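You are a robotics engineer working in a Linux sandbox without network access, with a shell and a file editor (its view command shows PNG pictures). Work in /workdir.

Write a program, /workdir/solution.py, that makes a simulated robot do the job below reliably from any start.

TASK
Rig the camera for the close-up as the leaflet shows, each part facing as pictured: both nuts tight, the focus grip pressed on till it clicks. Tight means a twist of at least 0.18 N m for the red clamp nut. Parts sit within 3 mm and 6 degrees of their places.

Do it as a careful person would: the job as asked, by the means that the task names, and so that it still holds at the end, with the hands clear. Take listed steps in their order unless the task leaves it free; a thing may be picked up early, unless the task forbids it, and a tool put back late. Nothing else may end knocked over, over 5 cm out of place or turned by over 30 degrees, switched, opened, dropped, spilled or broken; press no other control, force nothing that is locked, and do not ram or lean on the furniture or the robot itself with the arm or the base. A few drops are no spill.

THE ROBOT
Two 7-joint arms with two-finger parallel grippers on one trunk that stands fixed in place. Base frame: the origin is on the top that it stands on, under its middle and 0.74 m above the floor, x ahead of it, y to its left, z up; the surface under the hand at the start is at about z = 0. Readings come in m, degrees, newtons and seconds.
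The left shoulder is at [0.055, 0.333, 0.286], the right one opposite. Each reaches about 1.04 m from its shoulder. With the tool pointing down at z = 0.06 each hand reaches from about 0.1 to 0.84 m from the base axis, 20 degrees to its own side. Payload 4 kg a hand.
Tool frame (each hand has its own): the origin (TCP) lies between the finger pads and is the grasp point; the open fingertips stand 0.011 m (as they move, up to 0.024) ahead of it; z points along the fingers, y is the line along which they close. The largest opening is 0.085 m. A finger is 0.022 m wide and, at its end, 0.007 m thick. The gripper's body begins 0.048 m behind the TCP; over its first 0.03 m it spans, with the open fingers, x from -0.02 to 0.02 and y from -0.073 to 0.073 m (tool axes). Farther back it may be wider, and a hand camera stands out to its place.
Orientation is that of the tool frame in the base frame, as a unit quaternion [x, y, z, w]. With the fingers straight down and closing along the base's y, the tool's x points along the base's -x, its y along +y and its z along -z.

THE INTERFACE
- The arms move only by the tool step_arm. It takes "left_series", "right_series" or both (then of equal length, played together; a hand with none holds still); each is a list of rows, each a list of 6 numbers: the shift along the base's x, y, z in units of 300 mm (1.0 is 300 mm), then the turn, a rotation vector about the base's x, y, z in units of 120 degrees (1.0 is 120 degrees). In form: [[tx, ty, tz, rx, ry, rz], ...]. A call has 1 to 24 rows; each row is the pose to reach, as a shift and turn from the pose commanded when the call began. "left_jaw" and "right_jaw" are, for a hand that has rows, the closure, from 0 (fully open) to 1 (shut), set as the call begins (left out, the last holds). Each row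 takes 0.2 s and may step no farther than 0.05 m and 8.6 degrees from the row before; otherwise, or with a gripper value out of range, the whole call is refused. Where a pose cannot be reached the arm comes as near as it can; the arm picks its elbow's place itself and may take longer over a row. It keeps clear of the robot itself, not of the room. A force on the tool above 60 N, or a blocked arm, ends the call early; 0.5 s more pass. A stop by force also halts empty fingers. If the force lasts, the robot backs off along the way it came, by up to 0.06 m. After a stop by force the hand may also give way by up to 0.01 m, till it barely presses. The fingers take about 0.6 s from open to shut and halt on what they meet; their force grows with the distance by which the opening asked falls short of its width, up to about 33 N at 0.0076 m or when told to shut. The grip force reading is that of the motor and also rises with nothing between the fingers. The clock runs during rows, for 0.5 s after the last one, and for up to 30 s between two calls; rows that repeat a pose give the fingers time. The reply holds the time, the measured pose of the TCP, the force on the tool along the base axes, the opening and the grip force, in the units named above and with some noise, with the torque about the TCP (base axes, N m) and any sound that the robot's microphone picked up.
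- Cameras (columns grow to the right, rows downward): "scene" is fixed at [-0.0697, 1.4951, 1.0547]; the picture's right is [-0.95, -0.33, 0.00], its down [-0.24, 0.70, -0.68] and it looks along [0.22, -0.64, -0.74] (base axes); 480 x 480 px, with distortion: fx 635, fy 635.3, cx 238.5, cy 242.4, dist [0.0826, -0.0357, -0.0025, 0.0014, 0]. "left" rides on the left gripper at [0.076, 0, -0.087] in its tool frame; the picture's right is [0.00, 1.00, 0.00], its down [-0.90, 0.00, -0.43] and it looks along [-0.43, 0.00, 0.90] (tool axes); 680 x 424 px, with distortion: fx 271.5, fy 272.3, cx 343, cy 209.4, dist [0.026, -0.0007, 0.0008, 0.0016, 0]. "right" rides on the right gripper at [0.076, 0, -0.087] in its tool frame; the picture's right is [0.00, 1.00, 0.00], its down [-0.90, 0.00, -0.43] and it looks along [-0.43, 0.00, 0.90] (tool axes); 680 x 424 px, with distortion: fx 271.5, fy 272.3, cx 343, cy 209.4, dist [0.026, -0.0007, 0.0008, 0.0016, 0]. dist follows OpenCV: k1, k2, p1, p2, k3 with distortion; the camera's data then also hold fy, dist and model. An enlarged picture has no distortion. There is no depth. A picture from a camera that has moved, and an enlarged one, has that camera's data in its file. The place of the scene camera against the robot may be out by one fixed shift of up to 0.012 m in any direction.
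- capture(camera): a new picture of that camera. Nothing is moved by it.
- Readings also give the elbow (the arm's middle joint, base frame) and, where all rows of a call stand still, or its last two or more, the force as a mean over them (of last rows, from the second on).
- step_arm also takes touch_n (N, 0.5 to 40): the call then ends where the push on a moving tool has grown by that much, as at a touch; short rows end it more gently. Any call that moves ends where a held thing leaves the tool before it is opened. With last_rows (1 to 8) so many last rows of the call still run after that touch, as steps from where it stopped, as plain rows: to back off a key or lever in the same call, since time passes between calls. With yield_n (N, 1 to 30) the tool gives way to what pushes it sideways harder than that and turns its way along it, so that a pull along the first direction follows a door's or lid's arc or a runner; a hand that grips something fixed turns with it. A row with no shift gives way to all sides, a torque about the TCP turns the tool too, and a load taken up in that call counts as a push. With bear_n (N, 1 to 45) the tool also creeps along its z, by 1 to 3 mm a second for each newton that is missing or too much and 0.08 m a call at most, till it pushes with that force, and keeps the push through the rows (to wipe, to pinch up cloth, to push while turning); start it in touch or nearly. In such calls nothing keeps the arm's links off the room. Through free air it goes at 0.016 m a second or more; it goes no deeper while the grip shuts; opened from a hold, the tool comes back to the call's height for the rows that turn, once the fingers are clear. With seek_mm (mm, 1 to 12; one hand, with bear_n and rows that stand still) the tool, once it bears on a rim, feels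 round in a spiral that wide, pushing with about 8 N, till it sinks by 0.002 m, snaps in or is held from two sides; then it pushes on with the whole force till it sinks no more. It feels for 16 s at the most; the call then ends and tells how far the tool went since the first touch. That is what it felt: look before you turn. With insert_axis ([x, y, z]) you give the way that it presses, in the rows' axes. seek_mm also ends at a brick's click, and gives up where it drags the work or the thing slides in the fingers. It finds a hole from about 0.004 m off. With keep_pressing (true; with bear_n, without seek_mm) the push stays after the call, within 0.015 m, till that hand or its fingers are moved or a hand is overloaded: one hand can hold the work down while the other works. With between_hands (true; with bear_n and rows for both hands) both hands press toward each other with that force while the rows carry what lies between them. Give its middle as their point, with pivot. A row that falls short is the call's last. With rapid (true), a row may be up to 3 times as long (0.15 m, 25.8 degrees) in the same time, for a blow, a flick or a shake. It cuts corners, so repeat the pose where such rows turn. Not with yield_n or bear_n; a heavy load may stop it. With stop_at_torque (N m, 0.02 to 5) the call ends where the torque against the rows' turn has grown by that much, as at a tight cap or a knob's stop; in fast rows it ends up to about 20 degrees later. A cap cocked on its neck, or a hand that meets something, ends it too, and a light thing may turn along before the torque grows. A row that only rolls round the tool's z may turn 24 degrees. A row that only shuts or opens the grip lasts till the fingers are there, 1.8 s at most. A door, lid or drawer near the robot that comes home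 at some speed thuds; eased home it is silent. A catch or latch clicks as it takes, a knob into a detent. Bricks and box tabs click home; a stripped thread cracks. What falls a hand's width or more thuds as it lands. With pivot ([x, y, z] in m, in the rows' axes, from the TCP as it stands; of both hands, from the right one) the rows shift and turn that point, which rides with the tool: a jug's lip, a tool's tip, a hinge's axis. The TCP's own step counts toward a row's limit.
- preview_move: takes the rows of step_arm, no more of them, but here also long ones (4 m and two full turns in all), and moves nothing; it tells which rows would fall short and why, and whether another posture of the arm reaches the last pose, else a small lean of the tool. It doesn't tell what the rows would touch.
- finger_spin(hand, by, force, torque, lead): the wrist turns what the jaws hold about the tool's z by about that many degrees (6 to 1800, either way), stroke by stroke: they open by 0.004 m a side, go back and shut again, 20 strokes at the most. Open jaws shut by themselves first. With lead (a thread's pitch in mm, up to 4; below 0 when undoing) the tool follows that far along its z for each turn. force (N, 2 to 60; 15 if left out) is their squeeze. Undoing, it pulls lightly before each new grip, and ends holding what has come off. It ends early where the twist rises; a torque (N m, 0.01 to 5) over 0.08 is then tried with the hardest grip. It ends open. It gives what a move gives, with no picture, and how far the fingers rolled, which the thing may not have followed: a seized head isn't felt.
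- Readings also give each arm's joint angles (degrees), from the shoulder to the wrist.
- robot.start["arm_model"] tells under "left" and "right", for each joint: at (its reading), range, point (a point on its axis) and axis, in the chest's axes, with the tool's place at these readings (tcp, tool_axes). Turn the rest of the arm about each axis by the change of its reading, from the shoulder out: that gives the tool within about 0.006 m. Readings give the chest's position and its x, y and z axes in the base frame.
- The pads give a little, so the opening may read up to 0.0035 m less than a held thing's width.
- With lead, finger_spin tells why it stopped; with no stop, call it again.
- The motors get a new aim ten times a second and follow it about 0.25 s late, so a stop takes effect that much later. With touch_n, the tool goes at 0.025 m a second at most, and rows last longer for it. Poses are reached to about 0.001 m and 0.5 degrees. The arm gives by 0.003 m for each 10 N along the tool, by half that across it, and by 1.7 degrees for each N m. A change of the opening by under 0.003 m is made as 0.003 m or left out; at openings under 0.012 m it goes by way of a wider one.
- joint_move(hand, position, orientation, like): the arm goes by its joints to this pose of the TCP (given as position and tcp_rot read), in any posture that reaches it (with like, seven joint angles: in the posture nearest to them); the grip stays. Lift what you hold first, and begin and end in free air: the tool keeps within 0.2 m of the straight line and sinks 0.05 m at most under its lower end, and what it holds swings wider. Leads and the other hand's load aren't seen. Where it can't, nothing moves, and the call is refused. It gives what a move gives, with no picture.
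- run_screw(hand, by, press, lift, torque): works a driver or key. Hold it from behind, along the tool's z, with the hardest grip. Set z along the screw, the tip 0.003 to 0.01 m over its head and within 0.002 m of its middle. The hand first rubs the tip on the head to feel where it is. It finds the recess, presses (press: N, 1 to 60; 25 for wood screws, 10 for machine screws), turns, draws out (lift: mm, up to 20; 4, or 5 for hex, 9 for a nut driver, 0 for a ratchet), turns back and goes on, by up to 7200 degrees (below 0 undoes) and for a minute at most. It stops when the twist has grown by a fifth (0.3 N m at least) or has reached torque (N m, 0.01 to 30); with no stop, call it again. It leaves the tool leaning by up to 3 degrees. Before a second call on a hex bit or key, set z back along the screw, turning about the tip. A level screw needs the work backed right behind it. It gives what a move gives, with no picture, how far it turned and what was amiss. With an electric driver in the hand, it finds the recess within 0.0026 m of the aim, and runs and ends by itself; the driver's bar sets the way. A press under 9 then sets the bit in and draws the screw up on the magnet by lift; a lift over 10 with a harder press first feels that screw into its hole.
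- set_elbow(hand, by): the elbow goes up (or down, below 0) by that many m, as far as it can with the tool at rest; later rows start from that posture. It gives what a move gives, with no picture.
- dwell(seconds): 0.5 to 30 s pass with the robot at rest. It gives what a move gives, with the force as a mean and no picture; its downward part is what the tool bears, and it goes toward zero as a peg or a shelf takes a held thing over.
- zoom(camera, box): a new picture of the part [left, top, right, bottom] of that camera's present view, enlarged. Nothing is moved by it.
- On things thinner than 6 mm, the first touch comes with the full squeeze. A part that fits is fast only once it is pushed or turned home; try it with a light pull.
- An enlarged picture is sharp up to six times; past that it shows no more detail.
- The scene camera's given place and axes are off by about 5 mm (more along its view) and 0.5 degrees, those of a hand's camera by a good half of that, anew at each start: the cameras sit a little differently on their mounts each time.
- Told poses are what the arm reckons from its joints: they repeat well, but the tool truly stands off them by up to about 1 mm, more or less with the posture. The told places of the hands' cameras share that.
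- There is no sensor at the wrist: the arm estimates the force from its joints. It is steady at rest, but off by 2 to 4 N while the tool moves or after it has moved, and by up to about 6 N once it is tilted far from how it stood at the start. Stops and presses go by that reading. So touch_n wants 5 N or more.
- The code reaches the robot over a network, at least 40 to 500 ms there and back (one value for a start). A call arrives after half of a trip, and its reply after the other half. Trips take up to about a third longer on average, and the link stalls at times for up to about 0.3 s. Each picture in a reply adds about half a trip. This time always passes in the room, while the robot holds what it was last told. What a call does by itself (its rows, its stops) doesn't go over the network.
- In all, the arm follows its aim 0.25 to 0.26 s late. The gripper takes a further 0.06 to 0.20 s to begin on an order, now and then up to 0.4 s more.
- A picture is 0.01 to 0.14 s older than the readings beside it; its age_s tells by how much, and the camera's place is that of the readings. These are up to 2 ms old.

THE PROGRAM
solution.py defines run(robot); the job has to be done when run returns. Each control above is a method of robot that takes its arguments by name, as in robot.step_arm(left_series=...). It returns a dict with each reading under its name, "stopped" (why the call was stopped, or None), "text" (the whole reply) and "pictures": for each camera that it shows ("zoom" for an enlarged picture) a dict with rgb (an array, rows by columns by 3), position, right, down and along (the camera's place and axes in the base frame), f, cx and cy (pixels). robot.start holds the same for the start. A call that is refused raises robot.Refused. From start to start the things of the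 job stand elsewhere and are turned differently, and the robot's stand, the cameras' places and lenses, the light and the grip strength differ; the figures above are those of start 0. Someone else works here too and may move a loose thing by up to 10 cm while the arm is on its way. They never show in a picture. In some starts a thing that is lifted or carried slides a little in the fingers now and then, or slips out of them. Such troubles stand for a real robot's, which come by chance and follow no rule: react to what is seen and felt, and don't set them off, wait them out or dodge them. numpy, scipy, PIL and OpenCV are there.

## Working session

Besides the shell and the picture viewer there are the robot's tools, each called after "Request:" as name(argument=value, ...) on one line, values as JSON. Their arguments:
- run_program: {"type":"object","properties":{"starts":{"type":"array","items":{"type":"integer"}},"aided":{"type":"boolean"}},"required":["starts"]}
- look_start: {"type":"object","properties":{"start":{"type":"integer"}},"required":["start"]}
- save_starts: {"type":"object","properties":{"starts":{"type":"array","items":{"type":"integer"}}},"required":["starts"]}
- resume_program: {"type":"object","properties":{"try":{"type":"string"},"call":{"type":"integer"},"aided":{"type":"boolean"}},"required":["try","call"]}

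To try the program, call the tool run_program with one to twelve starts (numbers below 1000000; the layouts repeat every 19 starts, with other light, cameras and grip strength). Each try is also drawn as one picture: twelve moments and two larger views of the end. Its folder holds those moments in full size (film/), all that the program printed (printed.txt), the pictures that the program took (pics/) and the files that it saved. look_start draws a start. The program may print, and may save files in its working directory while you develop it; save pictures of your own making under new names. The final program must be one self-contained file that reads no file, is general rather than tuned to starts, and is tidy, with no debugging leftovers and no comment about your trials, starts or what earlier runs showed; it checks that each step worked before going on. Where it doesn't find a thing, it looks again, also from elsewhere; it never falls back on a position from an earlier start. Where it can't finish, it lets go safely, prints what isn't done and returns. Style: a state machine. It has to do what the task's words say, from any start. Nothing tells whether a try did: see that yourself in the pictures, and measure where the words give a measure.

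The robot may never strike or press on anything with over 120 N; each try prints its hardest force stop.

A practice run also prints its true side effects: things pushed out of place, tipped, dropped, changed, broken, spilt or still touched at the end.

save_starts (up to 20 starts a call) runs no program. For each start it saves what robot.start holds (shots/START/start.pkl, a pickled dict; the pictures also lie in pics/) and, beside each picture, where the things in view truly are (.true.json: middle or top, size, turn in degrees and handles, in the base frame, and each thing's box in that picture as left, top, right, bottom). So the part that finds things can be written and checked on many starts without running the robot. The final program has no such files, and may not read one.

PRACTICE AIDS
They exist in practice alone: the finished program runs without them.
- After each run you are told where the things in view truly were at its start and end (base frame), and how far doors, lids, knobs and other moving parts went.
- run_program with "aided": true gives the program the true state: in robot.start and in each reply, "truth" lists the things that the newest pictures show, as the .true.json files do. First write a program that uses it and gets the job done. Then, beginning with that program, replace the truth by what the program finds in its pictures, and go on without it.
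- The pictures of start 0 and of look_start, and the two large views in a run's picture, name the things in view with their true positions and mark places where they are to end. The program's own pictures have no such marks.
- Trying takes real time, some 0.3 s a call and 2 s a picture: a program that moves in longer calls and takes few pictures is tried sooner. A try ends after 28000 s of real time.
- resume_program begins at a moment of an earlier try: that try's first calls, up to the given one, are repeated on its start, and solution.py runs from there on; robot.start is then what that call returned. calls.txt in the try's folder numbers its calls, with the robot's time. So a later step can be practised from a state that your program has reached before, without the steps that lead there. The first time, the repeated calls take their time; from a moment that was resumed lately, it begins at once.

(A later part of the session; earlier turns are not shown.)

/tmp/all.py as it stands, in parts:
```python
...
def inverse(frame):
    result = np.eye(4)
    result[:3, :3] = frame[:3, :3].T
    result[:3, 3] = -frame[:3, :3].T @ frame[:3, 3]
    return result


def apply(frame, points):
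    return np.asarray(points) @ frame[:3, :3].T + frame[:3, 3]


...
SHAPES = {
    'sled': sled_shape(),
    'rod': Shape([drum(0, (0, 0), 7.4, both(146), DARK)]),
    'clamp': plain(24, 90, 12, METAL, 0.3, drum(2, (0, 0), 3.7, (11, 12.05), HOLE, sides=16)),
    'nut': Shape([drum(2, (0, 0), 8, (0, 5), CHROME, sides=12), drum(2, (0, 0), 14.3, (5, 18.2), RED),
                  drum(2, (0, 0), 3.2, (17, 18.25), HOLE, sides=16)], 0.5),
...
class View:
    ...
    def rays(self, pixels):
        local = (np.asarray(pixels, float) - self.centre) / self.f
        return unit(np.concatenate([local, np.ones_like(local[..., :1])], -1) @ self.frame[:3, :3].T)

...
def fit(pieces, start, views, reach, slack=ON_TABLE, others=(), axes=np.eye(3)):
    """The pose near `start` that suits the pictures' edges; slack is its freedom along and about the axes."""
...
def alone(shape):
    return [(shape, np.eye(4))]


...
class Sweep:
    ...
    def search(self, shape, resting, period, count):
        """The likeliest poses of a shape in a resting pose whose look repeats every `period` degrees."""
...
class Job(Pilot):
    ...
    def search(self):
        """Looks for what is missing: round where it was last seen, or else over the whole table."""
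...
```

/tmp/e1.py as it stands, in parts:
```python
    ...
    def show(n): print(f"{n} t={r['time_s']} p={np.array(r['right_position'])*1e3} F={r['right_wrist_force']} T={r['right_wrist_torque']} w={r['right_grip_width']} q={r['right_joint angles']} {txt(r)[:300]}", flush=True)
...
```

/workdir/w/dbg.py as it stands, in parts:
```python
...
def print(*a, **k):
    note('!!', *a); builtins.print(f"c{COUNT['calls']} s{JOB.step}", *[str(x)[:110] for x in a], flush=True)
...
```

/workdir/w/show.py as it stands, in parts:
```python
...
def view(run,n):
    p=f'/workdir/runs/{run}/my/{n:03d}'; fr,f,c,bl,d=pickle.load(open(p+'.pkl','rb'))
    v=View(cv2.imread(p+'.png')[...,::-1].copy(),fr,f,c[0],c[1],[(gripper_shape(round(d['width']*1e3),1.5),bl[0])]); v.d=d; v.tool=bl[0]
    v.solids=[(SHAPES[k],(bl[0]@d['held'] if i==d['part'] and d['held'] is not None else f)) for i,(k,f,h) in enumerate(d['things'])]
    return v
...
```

```bash
cd /workdir; python3 w/show.py -r 021_start1 108 109 110 113 && cp w/a.png w/b.png; python3 w/show.py -r 021_start1 100 101 106 107 65 52; cat w/ld.py | head -40
```

```text
import glob, pickle, json, os, sys, time
src=''.join(open(f).read() for f in sorted(glob.glob('/workdir/w/src/*.py')))
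exec(compile(src,'/tmp/all.py','exec')); open('/tmp/all.py','w').write(src)
np.set_printoptions(precision=3,suppress=True,linewidth=170)
def load(path, width=85):
    fr,f,c,bl=pickle.load(open(path+'.pkl','rb'))[:4]
    return View(cv2.imread(path+'.png')[...,::-1].copy(),fr,f,c[0],c[1],[(gripper_shape(width,1.5),b) for b in bl])
def survey(s): return [load(p[:-4]) for p in sorted(glob.glob(f'/workdir/data/{s}/s*.png'))]+[load(f'/workdir/data/{s}/leaf')]
NAMES={'camera sled':'sled','carbon rod':'rod','rod clamp':'clamp','film camera':'camera','macro lens':'lens','filter hood':'hood','orange lens filter':'orange','green lens filter':'green','memory cartridge':'cartridge','camera battery':'battery','accessory bar':'bar','little monitor':'monitor','camera microphone':'microphone','camera floodlight':'floodlight','white diffuser':'diffuser'}
def truth(s):
    out=[]
    for f in glob.glob(f'/workdir/shots/{s}/pics/*.true.json'):
        for t in json.load(open(f))['things']:
            n=NAMES.get(t['name'])
            if not n: continue
            sh=SHAPES[n]; fr=pose(*t['centre'],t['yaw'])@shift(-sh.middle)
            if n not in('rod','lens'): fr[2,3]=0.004 if n in('green','orange','diffuser','cartridge') else 0
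            if not any(m==n and np.linalg.norm(g[:3,3]-fr[:3,3])<.005 for m,g in out): out.append((n,fr))
    return out
def draw(img,v,shape,fr,col=(0,255,0),sc=1):
    p,_=shape.outline(apply(inverse(fr),v.eye),shape.radius/60)
    for q in v.project(apply(fr,p)):
        x,y=int(round((q[0]+.5)*sc-.5)),int(round((q[1]+.5)*sc-.5))
        if 0<=x<img.shape[1] and 0<=y<img.shape[0]: img[y,x]=col
    return img
def save(path,img): cv2.imwrite(path,np.ascontiguousarray(img[...,::-1]))
def grid(ims,cols):
    ims=list(ims)+[np.zeros_like(ims[0])]*(-len(ims)%cols)
    return np.vstack([np.hstack(ims[i:i+cols]) for i in range(0,len(ims),cols)])
```

View /workdir/w/b.png

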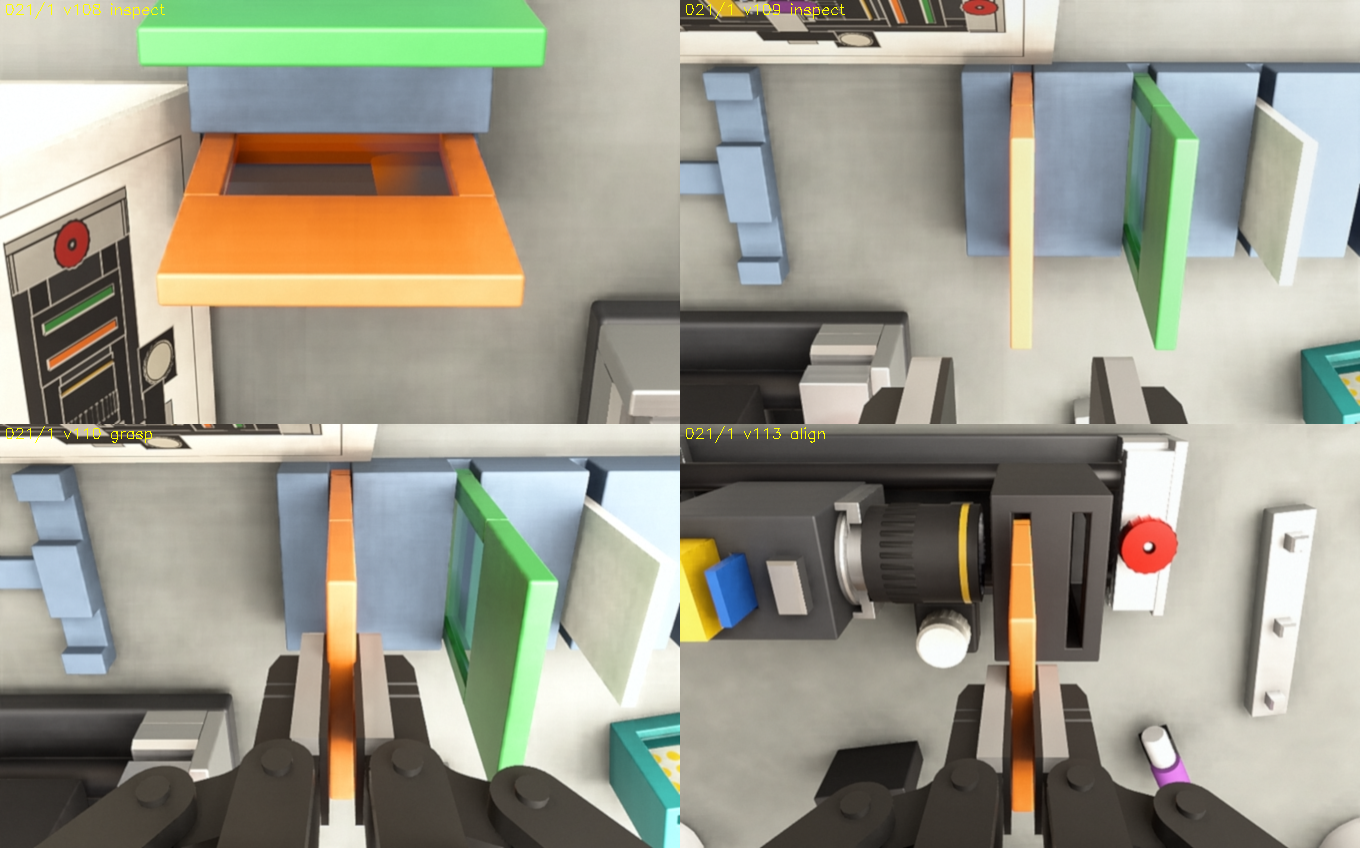

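View /workdir/w/a.png

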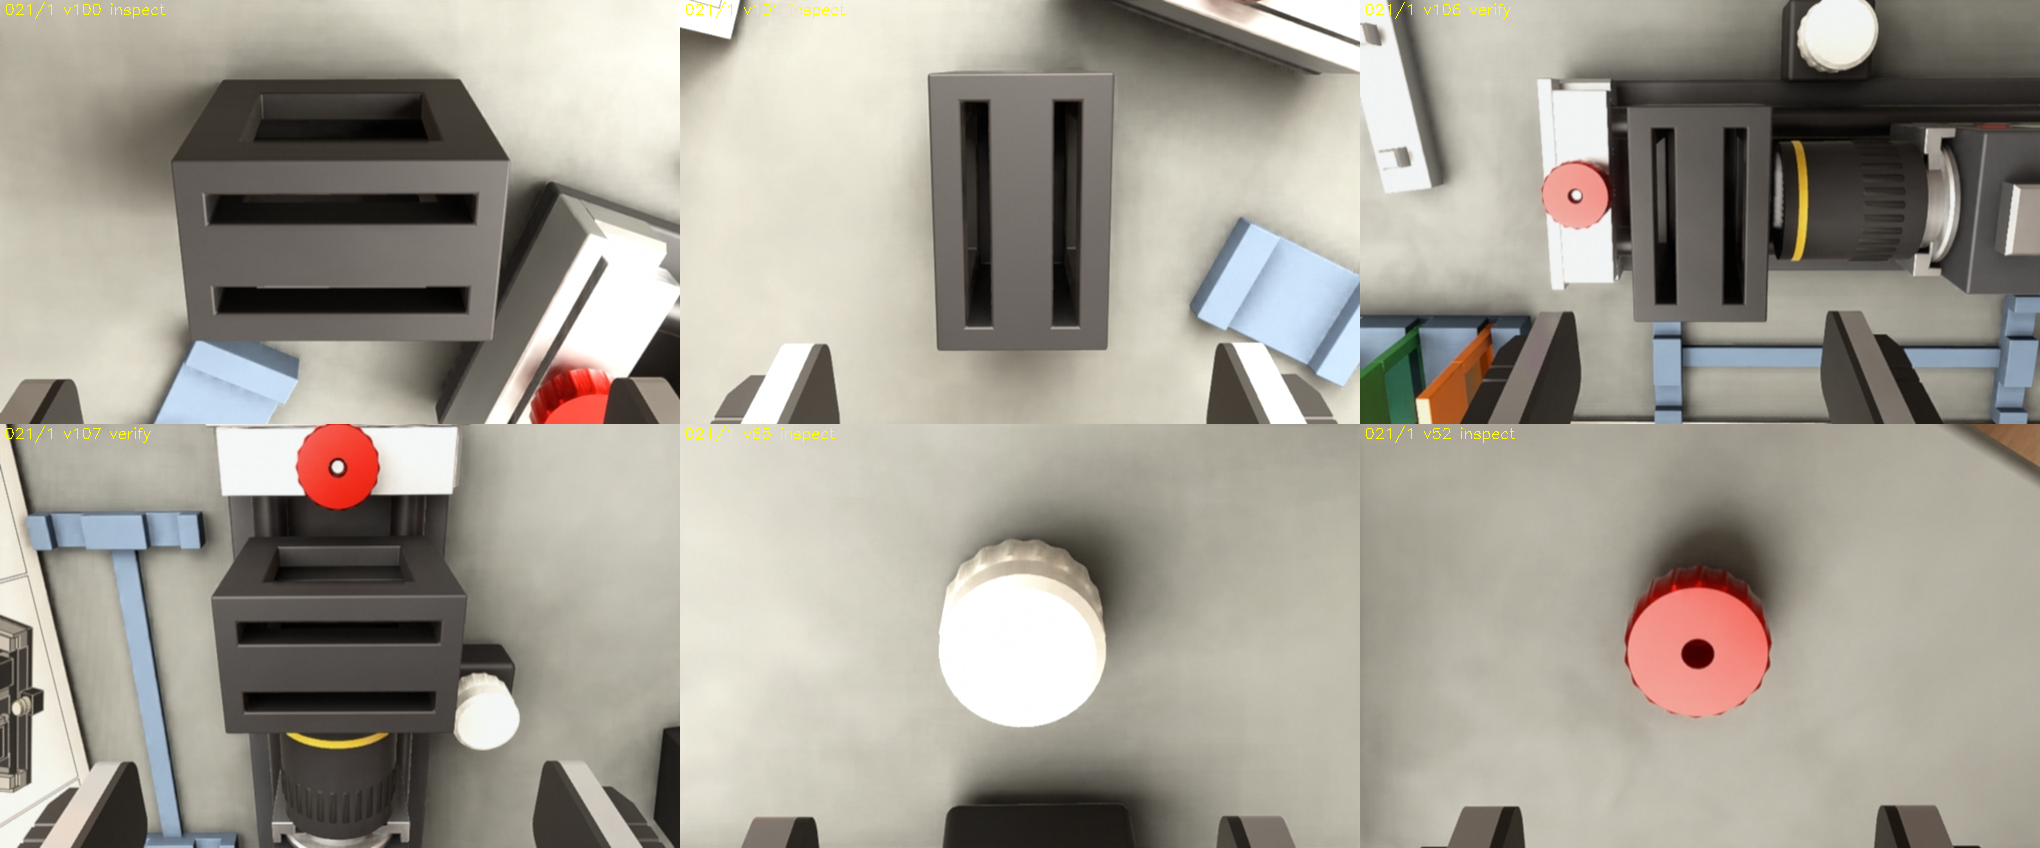

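```bash
cd /workdir; cat > /tmp/m.py <<'E'
exec(open('/workdir/w/show.py').read().split("if __name__")[0])
def onface(run,n,px,half):
    v=view(run,n); k,fr,_=v.d['things'][v.d['part']]
    fr=fit(alone(SHAPES[k]),fr,[v],4e-3)
    e=apply(inverse(fr),v.eye); r=v.rays(np.array(px)*v.size[0]/680)@fr[:3,:3]
    x=np.sign(e[0])*half*1e-3
    print(k,((e+r*((x-e[0])/r[:,:1]))*1e3).round(1).tolist())
onface('021_start1',108,[(222,196),(456,196),(237,136),(441,136),(186,196),(159,275)],3)
onface('021_start1',100,[(263,95),(421,95),(440,142),(239,142),(172,160),(225,80)],24)
E
python3 /tmp/m.py; python3 w/show.py -r 021_start1 115 140 141 130 131 148; grep -n "v5[0-9]\|v6" runs/021_start4/notes.txt | tail -12 | cut -c1-150
```

```text
orange [[-3.0, -22.4, 51.8], [-3.0, 22.3, 51.5], [-3.0, -22.5, 16.4], [-3.0, 22.7, 16.1], [-3.0, -29.2, 51.8], [-3.0, -29.2, 85.9]]
hood [[24.0, 22.7, 21.3], [24.0, -23.4, 21.9], [24.0, -23.7, 65.9], [24.0, 24.1, 65.4], [24.0, 37.4, 78.2], [24.0, 36.6, 2.4]]
58:  c182 v62 load [e0.83 c0.64 x1.0 s0.56] [e0.92 c0.64 x1.0 s0.63] [-0.6 -0.2 1.4] [-0. -0.1 0. ]
59:  c185 v63 load [e0.81 c0.70 x1.0 s0.58] [e0.85 c0.71 x1.0 s0.61] [ 0.2 -0.3 -0.1] [-0.1 0.6 -0. ]
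60:  c187 v63 inserted 0 None [-0.2 0.1 0.7 0.9 1.3 -3.9] [-0.8, -0.2, 1.5]
61:  c189 v63 == t=445 step 3 clamp left p0 w24 open 42/32 cost 0.1 
62:  c193 v65 inspect [e0.92 c0.85 x2.0 s0.78] [e0.95 c0.91 x1.0 s0.81] (0.0002 0.236) [ 57.4 -152.9 -0.1]
63:  c196 v65 gripped None 0.0241 27.700 [ 0.1 0.4 -0.2 -2.1 -0. 3.9]
64:  c197 v66 in hand [e0.96 c0.66 x1.0 s0.67] [-0.3 0.4 -0.2] [ 0. -0.3 0.2]
65:  c202 v67 load [e0.84 c0.77 x1.0 s0.64] [e0.99 c0.79 x1.0 s0.76] [-0.1 -0.2 -0.4] [-0. 0.6 -0.1]
66:  c203 v68 sled 0.807 [ 0.1 0.8 0.2 -0.4 0.4 8.4]
67:  c206 v69 load [e0.82 c0.79 x1.0 s0.63] [e0.92 c0.80 x1.0 s0.71] [-0.6 -0.3 0.6] [-0. -0.4 -0.1]
68:  c206 v69 sled 0.865 [ 0.1 -0.2 0.2 -0.1 -0.5 1. ]
69:  c208 v69 inserted 0 None [ 0. 0.3 -0.3 2.6 -1. 2. ] [-1.9, 0.1, -0.8]
```

View /workdir/w/a.png

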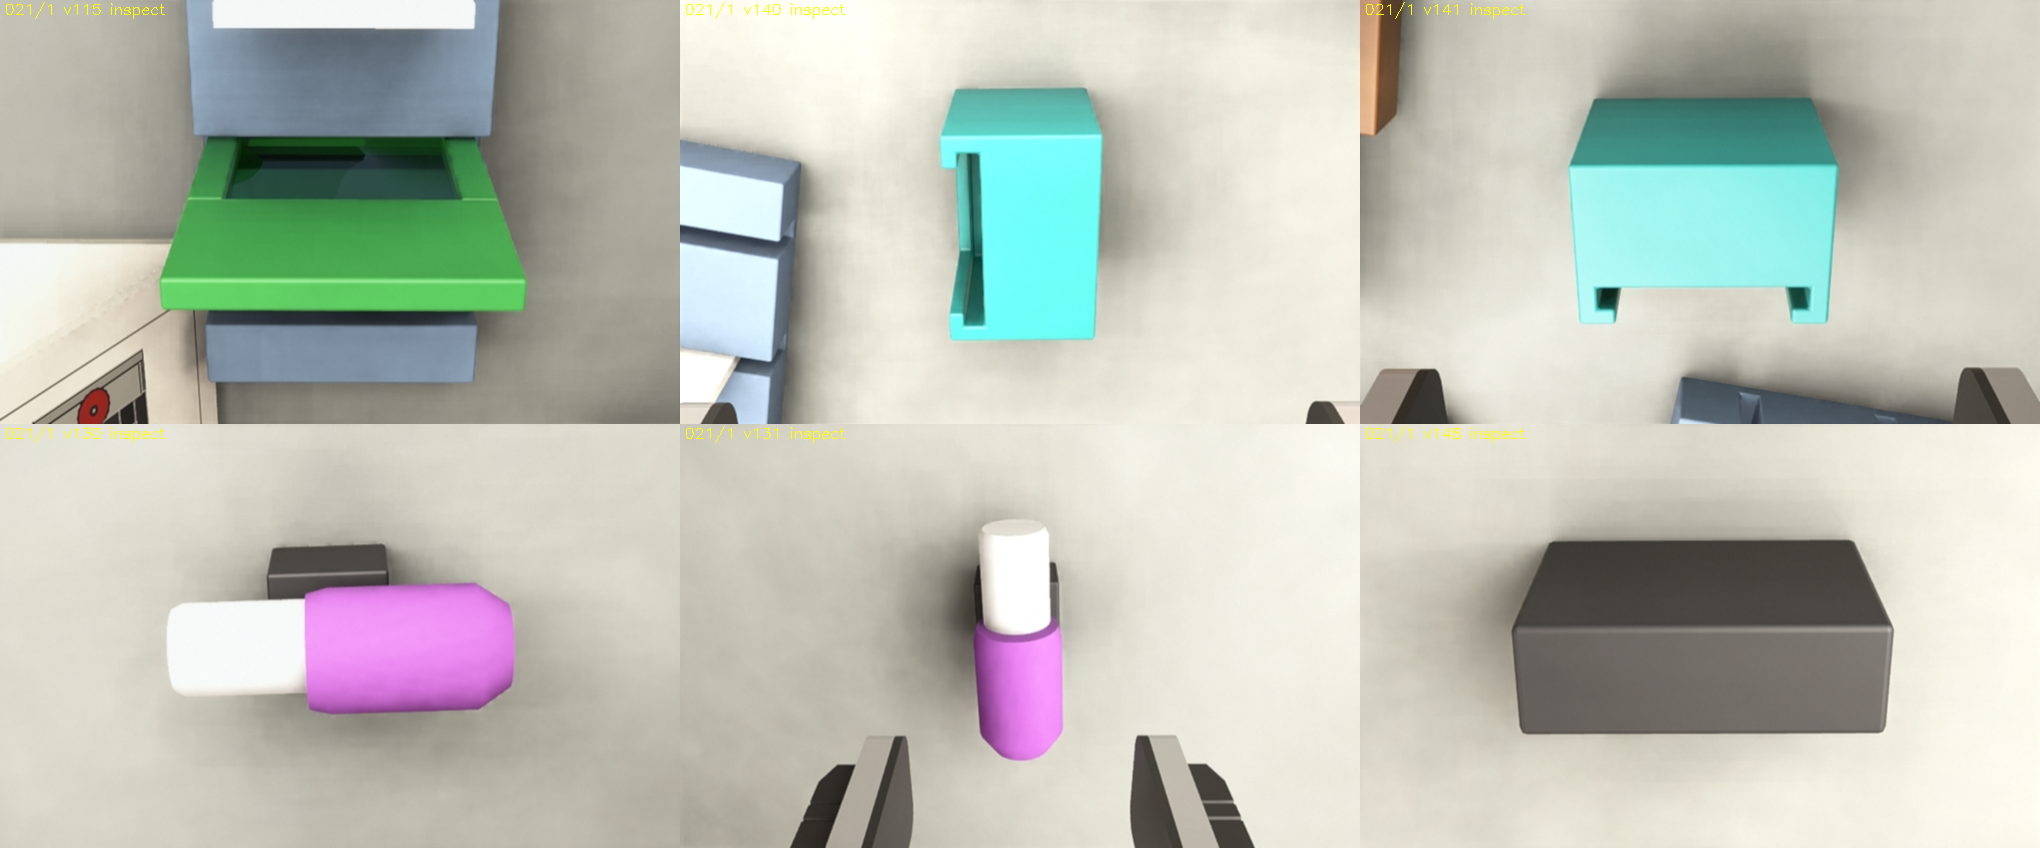

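```bash
cd /workdir; cat > w/t_post.py <<'E'
import re,sys,glob,numpy as np
for f in sorted(glob.glob(f'/workdir/runs/{sys.argv[1]}_*/log.txt')):
    R=[];el=0;jm=0
    for l in open(f):
        m=re.search(r'p=\[([^]]*)\].*q=\[([^]]*)\]',l)
        if not m: continue
        p=np.array(eval(m[1])); q=np.array(eval(m[2])); R.append(np.r_[p,q]); el+='set_elbow' in l; jm+='joint_move' in l
    R=np.array(R); q=R[:,3:]
    side=np.abs(np.sin(np.radians(q[:,1]))*np.sin(np.radians(q[:,2])))
    print(f[14:24],len(R),'set_elbow',el,'jm',jm,'max|q1|',np.abs(q[:,0]).max(),'|q3|>60: %.2f >90: %.2f'%((np.abs(q[:,2])>60).mean(),(np.abs(q[:,2])>90).mean()),'plane tilt max %.0f'%np.degrees(np.arcsin(side.max())),'p90 %.0f'%np.degrees(np.arcsin(np.percentile(side,90))),'q6max',np.abs(q[:,5]).max(),'q7max',np.abs(q[:,6]).max())
E
python3 w/t_post.py 021; grep -h finger_spin runs/021_start1/log.txt | cut -c1-100,200-520 | head -6
```

```text
021_start0 576 set_elbow 1 jm 0 max|q1| 88.2 |q3|>60: 0.03 >90: 0.01 plane tilt max 50 p90 18 q6max 96.1 q7max 135.9
021_start1 530 set_elbow 3 jm 0 max|q1| 153.8 |q3|>60: 0.13 >90: 0.12 plane tilt max 48 p90 28 q6max 95.7 q7max 161.6
021_start2 577 set_elbow 2 jm 0 max|q1| 122.5 |q3|>60: 0.02 >90: 0.00 plane tilt max 50 p90 23 q6max 95.6 q7max 146.1
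021_start3 610 set_elbow 1 jm 0 max|q1| 73.7 |q3|>60: 0.03 >90: 0.00 plane tilt max 41 p90 13 q6max 89.7 q7max 136.7
021_start4 515 set_elbow 2 jm 0 max|q1| 112.6 |q3|>60: 0.03 >90: 0.00 plane tilt max 54 p90 29 q6max 100.0 q7max 162.1
021_start5 153 set_elbow 1 jm 0 max|q1| 175.7 |q3|>60: 0.12 >90: 0.12 plane tilt max 62 p90 50 q6max 104.2 q7max 175.6
021_start7 544 set_elbow 2 jm 0 max|q1| 96.2 |q3|>60: 0.01 >90: 0.00 plane tilt max 53 p90 28 q6max 100.3 q7max 163.2
021_start8 385 set_elbow 1 jm 0 max|q1| 115.2 |q3|>60: 0.08 >90: 0.01 plane tilt max 50 p90 26 q6max 95.8 q7max 160.2
167 t=394.3 tighten finger_spin {'hand': 'left', 'by': 720, 'torque': 0.3, 'lead': 1.0} p=[0.3702, 0olled: 720.0 | strokes: 5
170 t=455.3 tighten finger_spin {'hand': 'left', 'by': 720, 'torque': 0.3, 'lead': 1.0} p=[0.3701, 0olled: 720.0 | strokes: 5
173 t=515.9 tighten finger_spin {'hand': 'left', 'by': 720, 'torque': 0.3, 'lead': 1.0} p=[0.3698, 0olled: 720.0 | strokes: 5
176 t=545.0 tighten finger_spin {'hand': 'left', 'by': 720, 'torque': 0.3, 'lead': 1.0} p=[0.3697, 0rolled: 156.0 | strokes: 3 | stopped: the twist at the wrist rose to the torque asked for
179 t=559.5 tighten finger_spin {'hand': 'left', 'by': 120, 'torque': 0.3, 'lead': 1.0} p=[0.3689, 0rolled: 2.0 | strokes: 2 | stopped: the twist at the wrist rose to the torque asked for
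200 t=642.6 tighten finger_spin {'hand': 'left', 'by': 720, 'torque': 0.3, 'lead': 1.0} p=[0.3701, - rolled: 720.0 | strokes: 5
```

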